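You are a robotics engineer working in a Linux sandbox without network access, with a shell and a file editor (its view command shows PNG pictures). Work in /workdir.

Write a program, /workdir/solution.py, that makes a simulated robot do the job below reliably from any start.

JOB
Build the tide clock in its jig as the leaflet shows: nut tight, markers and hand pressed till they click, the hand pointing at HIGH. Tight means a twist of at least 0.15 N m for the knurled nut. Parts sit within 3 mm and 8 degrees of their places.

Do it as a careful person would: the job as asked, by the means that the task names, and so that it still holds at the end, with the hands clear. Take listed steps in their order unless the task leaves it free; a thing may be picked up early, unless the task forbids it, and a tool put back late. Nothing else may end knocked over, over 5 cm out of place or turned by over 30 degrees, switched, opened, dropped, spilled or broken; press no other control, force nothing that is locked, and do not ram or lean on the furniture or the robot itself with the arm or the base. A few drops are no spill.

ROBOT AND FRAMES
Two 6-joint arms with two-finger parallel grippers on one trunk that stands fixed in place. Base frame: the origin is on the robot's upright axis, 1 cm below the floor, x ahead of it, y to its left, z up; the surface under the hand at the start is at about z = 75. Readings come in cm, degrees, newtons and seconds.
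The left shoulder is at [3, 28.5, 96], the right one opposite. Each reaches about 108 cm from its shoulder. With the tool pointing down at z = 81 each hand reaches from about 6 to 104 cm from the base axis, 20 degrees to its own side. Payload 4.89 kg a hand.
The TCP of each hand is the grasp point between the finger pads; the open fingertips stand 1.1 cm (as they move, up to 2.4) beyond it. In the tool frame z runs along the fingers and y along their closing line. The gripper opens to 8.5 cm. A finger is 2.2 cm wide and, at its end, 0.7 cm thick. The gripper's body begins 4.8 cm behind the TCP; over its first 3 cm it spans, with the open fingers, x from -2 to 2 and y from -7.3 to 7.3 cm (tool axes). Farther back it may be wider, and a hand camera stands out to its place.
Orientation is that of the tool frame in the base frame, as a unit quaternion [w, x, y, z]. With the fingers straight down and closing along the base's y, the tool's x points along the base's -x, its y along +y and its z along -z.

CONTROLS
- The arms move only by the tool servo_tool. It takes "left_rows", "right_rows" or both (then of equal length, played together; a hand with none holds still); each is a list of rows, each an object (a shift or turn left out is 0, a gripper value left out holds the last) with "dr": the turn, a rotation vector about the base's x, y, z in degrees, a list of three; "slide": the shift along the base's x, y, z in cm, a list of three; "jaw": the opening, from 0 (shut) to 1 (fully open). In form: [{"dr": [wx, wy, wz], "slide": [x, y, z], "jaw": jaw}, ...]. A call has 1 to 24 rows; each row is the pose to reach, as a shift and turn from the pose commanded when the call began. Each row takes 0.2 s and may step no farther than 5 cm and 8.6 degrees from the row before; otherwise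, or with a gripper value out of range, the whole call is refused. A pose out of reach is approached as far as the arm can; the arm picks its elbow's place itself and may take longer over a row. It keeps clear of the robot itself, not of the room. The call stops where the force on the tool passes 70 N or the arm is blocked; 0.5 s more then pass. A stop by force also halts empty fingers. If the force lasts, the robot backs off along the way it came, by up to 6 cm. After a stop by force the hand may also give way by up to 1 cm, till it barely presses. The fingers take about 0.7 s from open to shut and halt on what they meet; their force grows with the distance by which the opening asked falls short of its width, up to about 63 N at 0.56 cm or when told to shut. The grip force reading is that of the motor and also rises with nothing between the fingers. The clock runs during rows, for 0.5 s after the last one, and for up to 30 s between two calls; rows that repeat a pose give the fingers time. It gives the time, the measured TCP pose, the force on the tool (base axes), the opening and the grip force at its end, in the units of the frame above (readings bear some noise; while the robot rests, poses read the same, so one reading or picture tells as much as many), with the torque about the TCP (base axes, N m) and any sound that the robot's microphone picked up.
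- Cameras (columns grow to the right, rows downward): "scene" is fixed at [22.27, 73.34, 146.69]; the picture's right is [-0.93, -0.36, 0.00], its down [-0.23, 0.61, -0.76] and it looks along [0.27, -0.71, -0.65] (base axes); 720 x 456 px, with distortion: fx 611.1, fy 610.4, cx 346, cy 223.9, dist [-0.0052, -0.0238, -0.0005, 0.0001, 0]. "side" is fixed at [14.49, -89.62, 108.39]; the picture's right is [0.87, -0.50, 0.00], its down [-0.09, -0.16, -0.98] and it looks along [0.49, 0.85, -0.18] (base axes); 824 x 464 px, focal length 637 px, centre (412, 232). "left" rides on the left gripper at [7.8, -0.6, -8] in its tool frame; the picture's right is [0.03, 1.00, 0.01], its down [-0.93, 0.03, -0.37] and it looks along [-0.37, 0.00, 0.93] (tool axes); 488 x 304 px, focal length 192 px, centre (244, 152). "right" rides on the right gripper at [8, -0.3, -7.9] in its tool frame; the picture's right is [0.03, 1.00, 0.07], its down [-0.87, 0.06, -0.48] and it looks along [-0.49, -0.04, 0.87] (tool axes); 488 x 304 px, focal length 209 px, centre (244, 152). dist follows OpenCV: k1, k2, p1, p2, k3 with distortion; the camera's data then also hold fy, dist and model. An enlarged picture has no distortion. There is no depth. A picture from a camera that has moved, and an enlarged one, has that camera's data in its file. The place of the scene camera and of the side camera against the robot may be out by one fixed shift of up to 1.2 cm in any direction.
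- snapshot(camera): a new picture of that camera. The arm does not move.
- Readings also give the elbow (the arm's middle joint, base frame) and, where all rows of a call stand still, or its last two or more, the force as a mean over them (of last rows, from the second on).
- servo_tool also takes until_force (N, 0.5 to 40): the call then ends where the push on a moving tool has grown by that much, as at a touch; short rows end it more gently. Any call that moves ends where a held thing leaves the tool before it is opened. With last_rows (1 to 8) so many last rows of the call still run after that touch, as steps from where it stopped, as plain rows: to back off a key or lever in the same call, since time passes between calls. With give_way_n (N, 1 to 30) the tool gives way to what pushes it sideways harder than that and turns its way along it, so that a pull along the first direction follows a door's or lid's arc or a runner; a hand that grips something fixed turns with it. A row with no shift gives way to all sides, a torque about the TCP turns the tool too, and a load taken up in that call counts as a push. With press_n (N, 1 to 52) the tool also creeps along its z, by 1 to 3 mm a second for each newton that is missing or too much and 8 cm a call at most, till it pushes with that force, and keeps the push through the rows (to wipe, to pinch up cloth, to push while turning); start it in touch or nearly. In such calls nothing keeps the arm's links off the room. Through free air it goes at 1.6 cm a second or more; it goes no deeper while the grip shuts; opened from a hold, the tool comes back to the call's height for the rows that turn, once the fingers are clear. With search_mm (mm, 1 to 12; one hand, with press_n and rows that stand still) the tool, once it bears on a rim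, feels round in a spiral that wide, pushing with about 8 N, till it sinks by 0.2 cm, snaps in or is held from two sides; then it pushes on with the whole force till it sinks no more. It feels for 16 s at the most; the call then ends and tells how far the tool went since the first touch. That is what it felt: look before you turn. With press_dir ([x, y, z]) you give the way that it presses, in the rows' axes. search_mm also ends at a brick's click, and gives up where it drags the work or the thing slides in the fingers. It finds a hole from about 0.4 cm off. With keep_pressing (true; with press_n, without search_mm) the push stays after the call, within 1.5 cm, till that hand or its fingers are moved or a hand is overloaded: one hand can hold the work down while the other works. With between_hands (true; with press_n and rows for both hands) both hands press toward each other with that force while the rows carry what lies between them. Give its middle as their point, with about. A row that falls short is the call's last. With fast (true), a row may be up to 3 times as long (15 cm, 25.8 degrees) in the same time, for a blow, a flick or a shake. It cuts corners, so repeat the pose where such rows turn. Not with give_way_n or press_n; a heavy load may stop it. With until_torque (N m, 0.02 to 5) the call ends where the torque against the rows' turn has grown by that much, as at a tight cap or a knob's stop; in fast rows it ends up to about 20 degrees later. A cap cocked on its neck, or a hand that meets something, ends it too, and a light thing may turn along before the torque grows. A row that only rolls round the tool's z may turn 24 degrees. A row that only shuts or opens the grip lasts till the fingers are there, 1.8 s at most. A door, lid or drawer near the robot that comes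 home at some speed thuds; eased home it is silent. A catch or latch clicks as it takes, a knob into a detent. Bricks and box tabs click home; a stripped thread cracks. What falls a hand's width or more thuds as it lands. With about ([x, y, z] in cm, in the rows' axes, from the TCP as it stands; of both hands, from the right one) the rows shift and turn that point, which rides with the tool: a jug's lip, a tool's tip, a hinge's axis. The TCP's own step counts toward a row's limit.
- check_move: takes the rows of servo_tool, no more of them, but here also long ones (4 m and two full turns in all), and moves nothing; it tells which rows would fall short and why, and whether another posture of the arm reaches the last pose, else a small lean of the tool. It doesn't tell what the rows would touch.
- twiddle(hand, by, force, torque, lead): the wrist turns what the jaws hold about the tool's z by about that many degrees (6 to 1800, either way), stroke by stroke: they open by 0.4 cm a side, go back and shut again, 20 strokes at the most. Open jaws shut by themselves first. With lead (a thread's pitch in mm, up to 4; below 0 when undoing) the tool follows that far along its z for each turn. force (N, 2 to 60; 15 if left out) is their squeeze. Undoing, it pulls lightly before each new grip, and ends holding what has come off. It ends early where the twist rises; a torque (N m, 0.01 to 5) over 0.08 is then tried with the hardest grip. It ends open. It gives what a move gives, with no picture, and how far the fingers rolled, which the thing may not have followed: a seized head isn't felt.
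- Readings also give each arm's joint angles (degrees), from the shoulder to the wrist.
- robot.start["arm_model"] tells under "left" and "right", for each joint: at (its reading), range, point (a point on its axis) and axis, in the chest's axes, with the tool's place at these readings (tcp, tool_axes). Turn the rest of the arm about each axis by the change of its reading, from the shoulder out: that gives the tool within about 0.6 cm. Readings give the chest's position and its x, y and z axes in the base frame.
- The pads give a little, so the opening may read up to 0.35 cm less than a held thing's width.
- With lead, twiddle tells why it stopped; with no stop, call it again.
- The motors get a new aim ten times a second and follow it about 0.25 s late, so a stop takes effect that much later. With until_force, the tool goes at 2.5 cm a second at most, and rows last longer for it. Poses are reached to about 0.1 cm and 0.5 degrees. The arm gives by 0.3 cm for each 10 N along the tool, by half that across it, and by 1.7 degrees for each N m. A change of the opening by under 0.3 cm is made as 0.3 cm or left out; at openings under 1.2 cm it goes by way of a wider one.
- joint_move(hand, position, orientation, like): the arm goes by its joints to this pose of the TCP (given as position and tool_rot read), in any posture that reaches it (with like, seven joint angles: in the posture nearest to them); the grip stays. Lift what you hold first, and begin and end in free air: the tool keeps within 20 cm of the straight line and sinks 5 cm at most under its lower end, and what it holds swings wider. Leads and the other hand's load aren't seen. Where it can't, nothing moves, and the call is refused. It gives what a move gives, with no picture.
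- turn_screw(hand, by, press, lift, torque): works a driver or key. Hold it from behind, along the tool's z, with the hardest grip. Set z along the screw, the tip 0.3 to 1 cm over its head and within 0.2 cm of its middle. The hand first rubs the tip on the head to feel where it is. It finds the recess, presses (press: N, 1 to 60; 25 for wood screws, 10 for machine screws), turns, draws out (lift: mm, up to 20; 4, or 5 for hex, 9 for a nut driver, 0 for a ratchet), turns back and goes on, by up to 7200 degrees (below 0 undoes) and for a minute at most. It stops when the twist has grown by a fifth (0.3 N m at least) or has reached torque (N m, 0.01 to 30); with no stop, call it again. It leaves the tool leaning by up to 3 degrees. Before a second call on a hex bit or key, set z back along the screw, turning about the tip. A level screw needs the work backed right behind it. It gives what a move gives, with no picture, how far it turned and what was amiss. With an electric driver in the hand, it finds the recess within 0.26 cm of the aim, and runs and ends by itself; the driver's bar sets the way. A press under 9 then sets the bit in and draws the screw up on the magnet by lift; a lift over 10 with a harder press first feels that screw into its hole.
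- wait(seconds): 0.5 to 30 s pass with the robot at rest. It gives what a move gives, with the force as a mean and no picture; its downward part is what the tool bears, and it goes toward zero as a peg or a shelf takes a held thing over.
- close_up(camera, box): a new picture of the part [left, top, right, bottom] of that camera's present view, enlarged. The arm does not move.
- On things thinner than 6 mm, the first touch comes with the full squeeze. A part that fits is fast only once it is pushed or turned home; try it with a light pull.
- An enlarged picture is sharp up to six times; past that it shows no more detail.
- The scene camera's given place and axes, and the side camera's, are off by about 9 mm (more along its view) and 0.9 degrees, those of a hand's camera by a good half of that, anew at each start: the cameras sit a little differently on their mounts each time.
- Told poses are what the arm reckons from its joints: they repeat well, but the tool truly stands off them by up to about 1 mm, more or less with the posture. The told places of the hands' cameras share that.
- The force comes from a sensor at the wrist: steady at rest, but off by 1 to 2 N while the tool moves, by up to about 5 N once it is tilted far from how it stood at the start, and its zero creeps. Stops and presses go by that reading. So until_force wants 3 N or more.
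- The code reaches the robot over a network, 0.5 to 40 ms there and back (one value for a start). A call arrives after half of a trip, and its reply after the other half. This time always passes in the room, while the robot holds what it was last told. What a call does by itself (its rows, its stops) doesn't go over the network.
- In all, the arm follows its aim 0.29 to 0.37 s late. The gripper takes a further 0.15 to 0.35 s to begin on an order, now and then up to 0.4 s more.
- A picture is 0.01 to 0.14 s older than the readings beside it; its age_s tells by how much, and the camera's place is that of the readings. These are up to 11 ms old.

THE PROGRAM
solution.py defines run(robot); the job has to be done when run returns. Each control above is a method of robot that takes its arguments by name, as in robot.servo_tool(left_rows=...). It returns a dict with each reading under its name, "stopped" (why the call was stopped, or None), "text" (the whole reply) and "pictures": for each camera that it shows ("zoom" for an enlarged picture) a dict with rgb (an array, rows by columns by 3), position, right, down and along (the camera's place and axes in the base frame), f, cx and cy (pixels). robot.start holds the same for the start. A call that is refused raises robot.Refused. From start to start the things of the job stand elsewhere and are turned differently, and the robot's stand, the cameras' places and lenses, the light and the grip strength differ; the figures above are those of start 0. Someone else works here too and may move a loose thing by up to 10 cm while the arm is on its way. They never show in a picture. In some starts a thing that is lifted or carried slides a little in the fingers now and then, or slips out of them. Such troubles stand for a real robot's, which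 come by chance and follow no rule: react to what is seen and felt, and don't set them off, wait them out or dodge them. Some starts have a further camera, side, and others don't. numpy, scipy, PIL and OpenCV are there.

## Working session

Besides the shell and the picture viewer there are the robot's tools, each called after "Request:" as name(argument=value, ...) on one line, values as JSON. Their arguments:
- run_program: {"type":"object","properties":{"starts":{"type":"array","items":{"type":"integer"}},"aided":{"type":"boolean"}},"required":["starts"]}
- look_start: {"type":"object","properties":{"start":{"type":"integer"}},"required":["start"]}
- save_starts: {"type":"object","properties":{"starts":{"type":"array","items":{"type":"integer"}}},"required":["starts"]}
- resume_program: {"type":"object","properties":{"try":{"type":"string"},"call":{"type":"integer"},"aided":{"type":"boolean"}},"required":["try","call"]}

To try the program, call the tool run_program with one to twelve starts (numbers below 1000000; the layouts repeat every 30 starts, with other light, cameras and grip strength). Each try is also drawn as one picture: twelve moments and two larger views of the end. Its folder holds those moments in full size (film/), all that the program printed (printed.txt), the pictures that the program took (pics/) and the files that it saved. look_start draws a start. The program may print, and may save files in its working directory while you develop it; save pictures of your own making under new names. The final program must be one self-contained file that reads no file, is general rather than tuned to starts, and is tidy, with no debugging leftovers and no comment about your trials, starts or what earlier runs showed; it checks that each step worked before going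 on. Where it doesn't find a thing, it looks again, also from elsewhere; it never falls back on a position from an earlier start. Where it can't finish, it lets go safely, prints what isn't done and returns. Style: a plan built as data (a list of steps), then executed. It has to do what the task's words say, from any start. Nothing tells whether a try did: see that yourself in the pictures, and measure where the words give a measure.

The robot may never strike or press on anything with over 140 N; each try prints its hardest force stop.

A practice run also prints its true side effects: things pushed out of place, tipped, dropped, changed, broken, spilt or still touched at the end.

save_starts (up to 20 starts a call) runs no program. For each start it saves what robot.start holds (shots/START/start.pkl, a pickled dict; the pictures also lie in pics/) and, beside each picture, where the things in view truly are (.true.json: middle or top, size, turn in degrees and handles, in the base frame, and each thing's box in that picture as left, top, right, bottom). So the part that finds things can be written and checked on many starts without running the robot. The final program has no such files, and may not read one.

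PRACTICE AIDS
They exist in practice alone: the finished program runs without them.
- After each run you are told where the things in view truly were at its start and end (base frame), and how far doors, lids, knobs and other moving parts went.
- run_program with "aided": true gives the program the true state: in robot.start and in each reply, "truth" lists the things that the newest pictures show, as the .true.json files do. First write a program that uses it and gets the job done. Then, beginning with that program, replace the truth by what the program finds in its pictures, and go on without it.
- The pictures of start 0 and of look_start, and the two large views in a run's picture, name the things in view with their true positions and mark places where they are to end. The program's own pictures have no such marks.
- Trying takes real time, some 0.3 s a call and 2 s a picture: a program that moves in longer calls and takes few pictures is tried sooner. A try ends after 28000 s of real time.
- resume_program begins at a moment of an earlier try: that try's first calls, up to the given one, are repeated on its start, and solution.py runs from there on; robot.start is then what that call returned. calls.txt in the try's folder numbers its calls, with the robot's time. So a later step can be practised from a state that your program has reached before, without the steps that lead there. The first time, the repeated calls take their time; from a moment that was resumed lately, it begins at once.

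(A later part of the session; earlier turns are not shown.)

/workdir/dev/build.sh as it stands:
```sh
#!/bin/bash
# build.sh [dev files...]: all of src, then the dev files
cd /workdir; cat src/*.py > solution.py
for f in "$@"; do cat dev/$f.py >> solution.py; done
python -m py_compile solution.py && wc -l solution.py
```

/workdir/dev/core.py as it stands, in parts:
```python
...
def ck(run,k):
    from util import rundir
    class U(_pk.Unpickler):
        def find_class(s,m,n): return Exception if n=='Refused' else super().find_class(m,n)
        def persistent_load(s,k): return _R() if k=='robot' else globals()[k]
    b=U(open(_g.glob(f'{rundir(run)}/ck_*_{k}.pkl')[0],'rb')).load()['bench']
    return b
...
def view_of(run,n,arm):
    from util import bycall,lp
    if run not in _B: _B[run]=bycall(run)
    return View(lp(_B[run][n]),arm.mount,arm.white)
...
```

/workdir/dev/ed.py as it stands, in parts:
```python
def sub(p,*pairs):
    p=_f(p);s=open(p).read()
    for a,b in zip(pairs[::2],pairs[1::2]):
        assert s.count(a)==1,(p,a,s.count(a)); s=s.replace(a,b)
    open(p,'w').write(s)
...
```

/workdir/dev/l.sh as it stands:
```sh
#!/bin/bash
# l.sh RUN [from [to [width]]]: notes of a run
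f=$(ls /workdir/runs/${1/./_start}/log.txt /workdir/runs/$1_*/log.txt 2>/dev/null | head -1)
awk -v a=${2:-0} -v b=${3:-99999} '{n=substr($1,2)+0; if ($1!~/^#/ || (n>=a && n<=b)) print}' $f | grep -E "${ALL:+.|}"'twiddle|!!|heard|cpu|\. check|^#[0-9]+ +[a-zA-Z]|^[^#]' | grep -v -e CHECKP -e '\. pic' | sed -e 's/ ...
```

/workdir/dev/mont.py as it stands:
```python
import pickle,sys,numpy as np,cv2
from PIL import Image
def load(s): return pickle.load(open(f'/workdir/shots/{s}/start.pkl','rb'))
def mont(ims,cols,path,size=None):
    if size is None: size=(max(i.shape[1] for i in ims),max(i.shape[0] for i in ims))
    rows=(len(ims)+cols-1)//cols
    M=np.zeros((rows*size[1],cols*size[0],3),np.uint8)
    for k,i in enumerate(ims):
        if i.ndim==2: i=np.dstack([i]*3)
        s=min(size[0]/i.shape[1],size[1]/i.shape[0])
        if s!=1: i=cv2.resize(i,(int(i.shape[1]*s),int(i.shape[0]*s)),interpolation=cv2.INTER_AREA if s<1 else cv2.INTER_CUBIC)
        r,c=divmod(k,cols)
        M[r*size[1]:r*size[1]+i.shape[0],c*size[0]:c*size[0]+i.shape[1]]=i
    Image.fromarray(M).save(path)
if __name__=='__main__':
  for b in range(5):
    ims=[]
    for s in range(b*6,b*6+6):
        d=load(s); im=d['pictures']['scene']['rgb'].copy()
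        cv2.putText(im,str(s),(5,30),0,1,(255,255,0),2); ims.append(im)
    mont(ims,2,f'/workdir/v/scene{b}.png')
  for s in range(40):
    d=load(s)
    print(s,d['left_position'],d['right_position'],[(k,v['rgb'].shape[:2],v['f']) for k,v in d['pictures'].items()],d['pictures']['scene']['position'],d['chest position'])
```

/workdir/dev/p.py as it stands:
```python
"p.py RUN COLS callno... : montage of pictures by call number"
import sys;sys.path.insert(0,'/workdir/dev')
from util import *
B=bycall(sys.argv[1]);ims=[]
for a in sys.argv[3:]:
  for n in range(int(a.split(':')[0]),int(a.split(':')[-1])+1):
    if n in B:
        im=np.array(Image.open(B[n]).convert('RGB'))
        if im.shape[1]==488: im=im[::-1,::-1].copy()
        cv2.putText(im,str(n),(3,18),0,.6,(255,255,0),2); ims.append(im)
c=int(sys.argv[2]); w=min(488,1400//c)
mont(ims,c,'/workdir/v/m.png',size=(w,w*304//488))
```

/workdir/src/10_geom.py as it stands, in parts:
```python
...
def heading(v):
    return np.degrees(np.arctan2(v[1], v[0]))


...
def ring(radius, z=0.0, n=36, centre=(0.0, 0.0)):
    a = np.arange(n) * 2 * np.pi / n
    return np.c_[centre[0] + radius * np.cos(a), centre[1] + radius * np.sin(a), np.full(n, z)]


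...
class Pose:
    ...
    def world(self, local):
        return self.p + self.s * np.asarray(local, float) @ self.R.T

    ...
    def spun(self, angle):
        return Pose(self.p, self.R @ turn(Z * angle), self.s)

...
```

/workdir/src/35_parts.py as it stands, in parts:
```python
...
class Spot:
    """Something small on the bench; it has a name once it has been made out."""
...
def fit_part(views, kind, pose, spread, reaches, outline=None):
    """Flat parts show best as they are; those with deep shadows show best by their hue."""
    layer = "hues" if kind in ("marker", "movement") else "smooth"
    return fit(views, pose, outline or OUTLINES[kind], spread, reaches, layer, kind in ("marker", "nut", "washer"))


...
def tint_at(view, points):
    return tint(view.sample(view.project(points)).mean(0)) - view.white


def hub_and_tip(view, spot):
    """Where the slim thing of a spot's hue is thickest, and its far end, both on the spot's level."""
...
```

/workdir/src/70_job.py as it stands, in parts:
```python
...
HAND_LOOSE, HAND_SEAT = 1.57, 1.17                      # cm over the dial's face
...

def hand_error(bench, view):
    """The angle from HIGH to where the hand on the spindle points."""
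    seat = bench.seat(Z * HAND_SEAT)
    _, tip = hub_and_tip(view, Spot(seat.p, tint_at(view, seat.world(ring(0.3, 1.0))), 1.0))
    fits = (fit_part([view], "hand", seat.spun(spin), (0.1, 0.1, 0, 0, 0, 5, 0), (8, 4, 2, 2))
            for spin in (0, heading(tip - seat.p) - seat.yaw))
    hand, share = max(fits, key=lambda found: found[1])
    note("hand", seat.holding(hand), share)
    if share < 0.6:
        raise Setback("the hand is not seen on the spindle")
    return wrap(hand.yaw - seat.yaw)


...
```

View /workdir/v/m1.png

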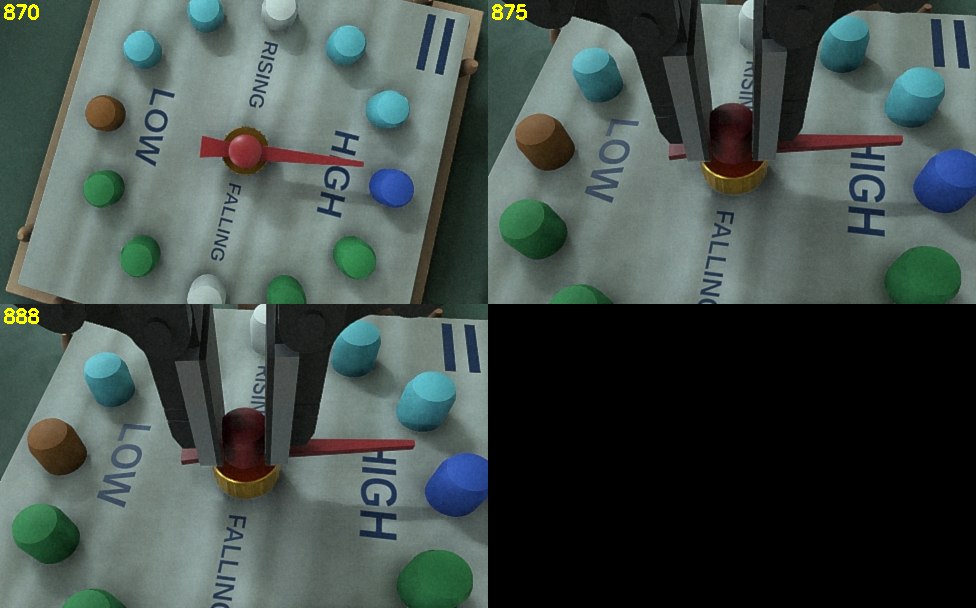

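```bash
cd /workdir/dev && cat ed.py && python - <<'E'
from ed import *
sub(70,'''def hand_error(bench, view):
    """The angle from HIGH to where the hand on the spindle points."""
    seat = bench.seat(Z * HAND_SEAT)
    _, tip = hub_and_tip(view, Spot(seat.p, tint_at(view, seat.world(ring(0.3, 1.0))), 1.0))
    fits = (fit_part([view], "hand", seat.spun(spin), (0.1, 0.1, 0, 0, 0, 5, 0), (8, 4, 2, 2))
            for spin in (0, heading(tip - seat.p) - seat.yaw))
''','''def hand_error(bench, view):
    """The angle from HIGH to where the hand on the spindle points."""
    seat, along = bench.seat(Z * HAND_SEAT), np.linspace(2.2, 4.6, 12)[:, None]
    reddest = max(ring(1.0, 0.0, 180), key=lambda way: tint_at(view, seat.world(along * way + 0.2 * Z)) @ [1.0, 0.2])
    fits = (fit_part([view], "hand", seat.spun(spin), (0.1, 0.1, 0, 0, 0, 5, 0), (8, 4, 2, 2))
            for spin in (0, heading(reddest)))
''')
E
cd ..; ALL=1 dev/l.sh 035.45 318 335 220; ls runs/035_start45/film | head -20
```

```text
def sub(p,*pairs):
    p=_f(p);s=open(p).read()
    for a,b in zip(pairs[::2],pairs[1::2]):
        assert s.count(a)==1,(p,a,s.count(a)); s=s.replace(a,b)
    open(p,'w').write(s)
def cut(p,a,b,new=''):
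    p=_f(p);s=open(p).read();i=s.index(a);j=s.index(b,i+1) if b else len(s);open(p,'w').write(s[:i]+new+s[j:])
def _f(p):
    import glob
    return glob.glob(f'/workdir/src/{p}*')[0] if isinstance(p,int) or p[0].isdigit() else '/workdir/'+p
#320 . t557.5 R[ 50.42 -26.21 80.88] F[-0.6 0.9 0.1] T[-0.14 -0.09 -0.01] w2.88 g0.1 
#320 take brown marker <[ 50.43 -26.17 75.26] yaw0.0 tilt0.0> right <[ 50.43 -26.17 77.91] yaw180.0 tilt180.0> 7.866 2.883 True
#321 stands brown marker [ 0.03 -0.03 0. ] 1.000
#322 . t560.8 {'until_force': 4} R[ 50.45 -26.13 77.89] F[-0.1 0.1 0.8] T[-0.03 -0.04 0. ] w2.88 g0.1 
#323 . t562.5 R[ 50.45 -26.13 77.9 ] F[0. 0.2 0.6] T[-0.05 -0.02 0.02] w1.76 g20.3 
#323 gripped 1.760 1.783
#324 . t564.8 R[ 50.38 -26.15 81.12] F[-0.4 0.2 0.1] T[-0.05 -0.07 -0.02] w1.76 g20.3 
#325 . t567.6 R[ 44.59 -14.2 83.6 ] F[-0.4 -0.1 -0.3] T[ 0. -0.09 0. ] w1.76 g20.5 
#326 . t568.9 R[ 44.59 -14.2 83.61] F[ 0. -0.2 0. ] T[ 0.03 -0.03 -0.01] w2.44 g0.0 
#327 . t570.2 R[ 44.59 -14.2 83.61] F[ 0. -0.3 0. ] T[ 0.04 -0.03 0. ] w1.24 g0.0 {'heard': 'crash'}
#327 DROPPED brown marker 0.617 <[ 44.59 -14.2 83.61] yaw-164.7 tilt179.3>
#327 SETBACK press the brown marker in at 6 o'clock Setback('dropped') fit_marker set_in bring _hover2
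#328 . t571.3 R[ 44.59 -14.2 83.61] F[-0.2 -0.4 0. ] T[ 0.05 -0.06 0. ] w1.84 g0.1 
#329 . t573.2 R[ 44.59 -14.2 87.62] F[-0.6 -0.1 -0.2] T[ 0. -0.11 -0.02] w1.84 g0.2 
#331 . t574.8 R[45.31 -2.63 90.19] F[-0.1 0.1 -0.4] T[-0.02 -0.03 -0.01] w8.52 g0.1 
#332 stands marker [0. 0. 0.] 0.000
#334 . t577.0 R[ 46.44 -15.62 86.44] F[-0.8 0.5 0.1] T[-0.08 -0.12 -0.01] w8.52 g0.0 
 File "solution.py", line 2424, in run
 persist(b,step)
 ~~~~~~~^^^^^^^^
 File "solution.py", line 2336, in persist
 raise Setback("could not " + step.title)
<run_path>.Setback: could not press the brown marker in at 6 o'clock
00_0s.png
01_85s.png
02_145s.png
03_295s.png
04_581s.png
05_995s.png
06_1233s.png
07_1681s.png
08_2069s.png
09_2826s.png
10_3304s.png
11_3723s.png
```

```bash
cd /workdir && python dev/p.py 035.45 3 332 335 338 341 344 347; grep -l "crash" runs/*/log.txt; grep -h "crash" runs/*/log.txt | cut -c1-200; grep -h -B1 "DROPPED.*marker" runs/*/log.txt | grep DROPPED | cut -c1-100 | wc -l
```

```text
runs/035_start45/log.txt
#327   . t570.2   R[ 44.59 -14.2   83.61] F[ 0.  -0.3  0. ] T[ 0.04 -0.03  0.  ] w1.24 g0.0 {'heard': 'crash'}
25
```

View /workdir/v/m.png

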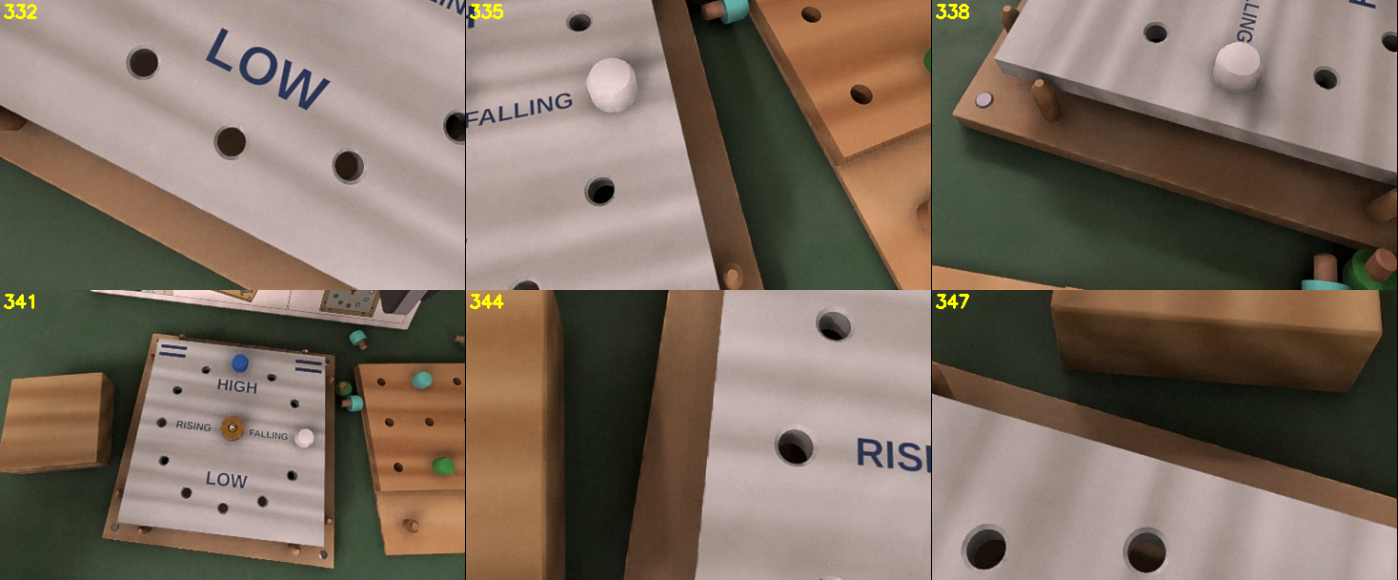

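```bash
cd /workdir && cat dev/full.py dev/i11.py; sed -n 1,60p dev/trace.py
```

```text
_BLOB=None
def run(robot):
    robot=_Proxy(robot);k0=0
    try:
        if _BLOB:
            import base64;d=restore(robot,base64.b64decode(_BLOB));b,steps,k0=d['bench'],d['steps'],d.get('k',0)
        else:
            b=Bench(robot);steps=persist(b,Step('stock',take_stock));note(steps)
        for k,step in enumerate(assembly(steps)):
            if k<k0: continue
            if k>=globals().get('_STOP',99): break
            checkpoint(b,str(k),steps=steps,k=k);note('STEP',step[0])
            persist(b,step)
        else: print('DONE');note('DONE')
    except Exception: note(_tb.format_exc()); print(_tb.format_exc()[-100:])
    stand_down(b)
from core import *
from util import *
import re
ims=[]
for d in sorted(glob.glob('../runs/02*')):
    run=os.path.basename(d);L=open(d+'/log.txt').read()
    if 'DONE' not in L: continue
    b=ck(run,18);B=bycall(run);v=view_of(run,max(B),b.arm)
    h,s=fit_part([v],'hand',b.seat(Z*HAND_SEAT),(.1,.1,0,0,0,8,0),(12,8,4,2))
    n=int(re.findall(r'#(\d+) regauge hand',L)[-1]);w=view_of(run,n,b.arm)
    g=b.seat(Z*HAND_SEAT).shifted(3.04*Z)
    o=f'{run} {b.dial.holding(h)} {s:.2f}'
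    for sp,rs in (((.2,.2,.2,0,0,5,.2),(8,4,2,2)),((.2,.2,.2,0,0,5,0),(12,8,4,2,2)),((.2,.2,.2,3,3,5,0),(12,8,4,2,2))):
        p,s2=fit_part([w],'hand',g,sp,rs);o+=f' | {(p.p-g.p).round(2)} {turn_between(g.R,p.R).round(1)} {s2:.2f}'
    print(o.replace('  ',' '))
    if run in('021_start61','022_start48','022_start50'): ims+=[draw(w,[(p,hand_outline(w,p))],2),draw(v,[(h,hand_outline(v,h))],2)]
mont(ims,2,'../v/m.png',size=(650,405))

# ---- dev tracing
import pickle as _pk, io as _io, time as _time, traceback as _tb
np.set_printoptions(precision=2,suppress=True,linewidth=250)
_LOG=open('log.txt','w'); NCALL=[0]; VERB=[True]; _T=[0.0]
def note(*a):
    print(f'#{NCALL[0]}',*[f'{x:.3f}' if isinstance(x,(float,np.floating)) else x for x in a],file=_LOG,flush=True)
def where(e): return ' '.join(f.name for f in _tb.extract_tb(e.__traceback__)[1:])
class _Proxy:
    def __init__(s,r): s._r=r; s.start=r.start; s.Refused=r.Refused
    def __getattr__(s,n):
        f=getattr(s._r,n)
        def g(**k):
            dt=_time.process_time()-_T[0]
            if dt>4: note('  . cpu',dt)
            NCALL[0]+=1
            try: r=f(**k)
            finally: _T[0]=_time.process_time()
            if n in('snapshot','close_up'): note('  . pic',k.get('camera'))
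            if n=='check_move' and 'every row is in reach' not in r['text']: note('  . check',r['text'][:200].replace('\n',' '))
            return r
        return g
_call=Rig.call
def _tcall(self,control,**kw):
    r=_call(self,control,**kw)
    extra={k:v for k,v in r.items() if not k.startswith(('left_','right_','chest','left j','right j')) and k not in('text','pictures','truth','time_s') and v is not None}
    if extra.get('stopped'): extra={k:v for k,v in extra.items() if not k.startswith('stopped ')};extra['stopped']=extra['stopped'].replace('the force on the tool changed by as much as was asked','FORCE').split('; the commanded')[0]
    o={k:v for k,v in kw.items() if not k.endswith('_rows')}
    s=f"  . t{r['time_s']} {control if control!='servo_tool' else ''} {o or ''}"
    for a in self.arms:
        if a.side+'_rows' in kw or kw.get('hand')==a.side: s+=f" {a.side[0].upper()}{a.pose.p} F{a.force} T{a.torque} w{a.opening} g{r[a.side+'_grasp_force']}"
    if any(k not in('stopped','heard') for k in extra) and control=='servo_tool': s='!!'+s
    note(s,extra or '')
    return r
Rig.call=_tcall
Arm.torque=property(lambda s:np.array(s.rig.state[s.side+"_ft_torque"],float))
Pose.__repr__=lambda s:f"<{s.p} "+(f"axis{heading(s.axis):.0f}" if 12<s.tilt<168 else f"yaw{s.yaw:.1f}")+f" tilt{s.tilt:.1f}>"
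class _P(_pk.Pickler):
    def persistent_id(s,o):
        if isinstance(o,_Proxy): return 'robot'
        if isinstance(o,type) and globals().get(o.__name__) is o and o.__module__==Pose.__module__: return o.__name__
def checkpoint(bench,tag,**more):
    st=bench.rig.state; bench.rig.state=None
    with open(f'ck_{NCALL[0]}_{tag}.pkl','wb') as f: _P(f,protocol=1).dump(dict(bench=bench,n=NCALL[0],**more))
    bench.rig.state=st; note('CHECKPOINT',tag)
def restore(robot,blob):
    class U(_pk.Unpickler):
        def persistent_load(s,k): return robot if k=='robot' else globals()[k]
    d=U(_io.BytesIO(blob)).load(); d['bench'].rig.state=robot.start; NCALL[0]=d['n']
    return d
Part.seat=Part.clicks=None
```

```bash
cd /workdir/dev && cat core.py util.py | head -60; cat > n1.py <<'E'
from core import *
from util import *
import re
for run in ('035_start69','035_start70','035_start61'):
    L=open(f'../runs/{run}/log.txt').read()
    b=ck(run,17)
    for n in map(int,re.findall(r'#(\d+) hand <',L)):
        try: print(run,n,round(hand_error(b,view_of(run,n,b.arm)),1))
        except Setback as e: print(run,n,e)
E
python n1.py 2>&1 | tail -40
```

```text
import glob as _g
for _f in sorted(_g.glob('/workdir/src/*.py')): exec(compile(open(_f).read(),_f,'exec'))
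np.set_printoptions(precision=3,suppress=True,linewidth=170)
def top(views,F,xr,yr,res,grid=1,gain=1.3):
    xs=np.arange(xr[1],xr[0],-res);ys=np.arange(yr[1],yr[0],-res)
    M=np.zeros((len(xs),len(ys),3),np.float32)
    for v in views:
        im,ok=v.flat(F,xs,ys);M[ok]=im[ok]
    M=np.clip(M*gain,0,255).astype(np.uint8)
    if grid:
      for x in np.arange(np.ceil(xr[0]/grid)*grid,xr[1],grid):
        r=int(round((xr[1]-x)/res))
        cv2.putText(M,f'{x:g}',(0,r+4),0,.35,(255,0,255),1)
        for y in np.arange(np.ceil(yr[0]/grid)*grid,yr[1],grid):
            c=int(round((yr[1]-y)/res));M[max(r-1,0):r+1,max(c-1,0):c+1]=(255,0,255)
            cv2.putText(M,f'{y:g}',(c-6,10),0,.35,(255,0,255),1)
    return M
Pose.__repr__=lambda s:f"<{s.p.round(2)} yaw{s.yaw:.1f} tilt{s.tilt:.1f} s{s.s:.4f}>"
def note(*a): print(*[f'{x:.3f}' if isinstance(x,(float,np.floating)) else x for x in a])
import pickle as _pk
class _R:
    def check_move(s,**k): return {'text':'every row is in reach'}
def ck(run,k):
    from util import rundir
    class U(_pk.Unpickler):
        def find_class(s,m,n): return Exception if n=='Refused' else super().find_class(m,n)
        def persistent_load(s,k): return _R() if k=='robot' else globals()[k]
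    b=U(open(_g.glob(f'{rundir(run)}/ck_*_{k}.pkl')[0],'rb')).load()['bench']
    return b
_B={}
def view_of(run,n,arm):
    from util import bycall,lp
    if run not in _B: _B[run]=bycall(run)
    return View(lp(_B[run][n]),arm.mount,arm.white)
def _rep(s):
    if 20<s.tilt<160: return f"<{s.p.round(2)} axis{heading(s.axis):.1f} tilt{s.tilt:.1f}>"
    return f"<{s.p.round(2)} yaw{s.yaw:.1f} tilt{s.tilt:.1f}>"
Pose.__repr__=_rep
def fake(b,**poses):
    st=b.rig.state=b.rig.state or {}
    for a in b.rig.arms:
        if a.side in poses: a.aim=poses[a.side]
        x,y,z,w=Rotation.from_matrix(a.aim.R).as_quat()
        st.update({a.side+'_tool_rot':[w,x,y,z],a.side+'_position':a.aim.p,a.side+'_width':8.5,a.side+'_force':[0,0,0]})
def hand_of(run,n,arm):
    return view_of(run,n,arm).told.holder(arm.bracket)
import json,glob,numpy as np,cv2,os,sys
from PIL import Image
sys.path.insert(0,'/workdir/dev'); sys.path.insert(0,'/workdir')
from mont import mont,load
def lp(path):
    path=path.replace('.png','').replace('.json','')
    d=json.load(open(path+'.json'))
    for k in('position','right','down','along'): d[k]=np.array(d[k])
    d['rgb']=np.array(Image.open(path+'.png').convert('RGB')); d['name']=os.path.basename(path)
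    return d
def pics(run,pat='*'):
    return [lp(p) for p in sorted(glob.glob(f'/workdir/runs/{run}/pics/{pat}.png'),key=lambda s:int(os.path.basename(s).split('_')[0]))]
def stitch(ps):
    f=ps[0]['f']
hand <[-0.02  0.12  0.  ] yaw7.7 tilt0.0> 0.699
035_start69 901 7.7
hand <[-0.   -0.05  0.  ] yaw7.8 tilt0.0> 0.923
035_start69 909 7.8
hand <[-0.02  0.18  0.  ] yaw7.7 tilt0.0> 0.691
035_start69 914 7.7
hand <[ 0.02 -0.05  0.  ] yaw7.8 tilt0.0> 0.922
035_start69 922 7.8
hand <[-0.03  0.17  0.  ] yaw5.5 tilt0.0> 0.691
035_start69 927 5.5
hand <[0.06 0.01 0.  ] yaw3.0 tilt0.0> 0.927
035_start70 912 3.0
hand <[0.02 0.16 0.  ] yaw2.9 tilt0.0> 0.640
035_start70 917 2.9
hand <[0.02 0.02 0.  ] yaw3.5 tilt0.0> 0.922
035_start70 925 3.5
hand <[0.   0.17 0.  ] yaw3.4 tilt0.0> 0.653
035_start70 930 3.4
hand <[0.05 0.02 0.  ] yaw3.5 tilt0.0> 0.922
035_start70 938 3.5
hand <[0.01 0.18 0.  ] yaw3.4 tilt0.0> 0.651
035_start70 943 3.4
hand <[0.04 0.02 0.  ] yaw3.5 tilt0.0> 0.922
035_start70 951 3.5
hand <[0.01 0.18 0.  ] yaw3.3 tilt0.0> 0.651
035_start70 956 3.3
hand <[0.   0.05 0.  ] yaw3.5 tilt0.0> 0.922
035_start70 964 3.5
hand <[-0.01  0.19  0.  ] yaw3.4 tilt0.0> 0.669
035_start70 969 3.4
hand <[0.03 0.01 0.  ] yaw3.5 tilt0.0> 0.922
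035_start70 977 3.5
hand <[0.01 0.16 0.  ] yaw3.3 tilt0.0> 0.647
035_start70 982 3.3
hand <[ 0.13 -0.    0.  ] yaw0.5 tilt0.0> 0.939
035_start61 945 0.5
hand <[-0.03  0.15  0.  ] yaw0.7 tilt0.0> 0.659
035_start61 950 0.7
hand <[0.02 0.05 0.  ] yaw0.6 tilt0.0> 0.932
035_start61 961 0.6
```

```bash
cd /workdir && dev/build.sh trace full
```

```text
2427 solution.py
```

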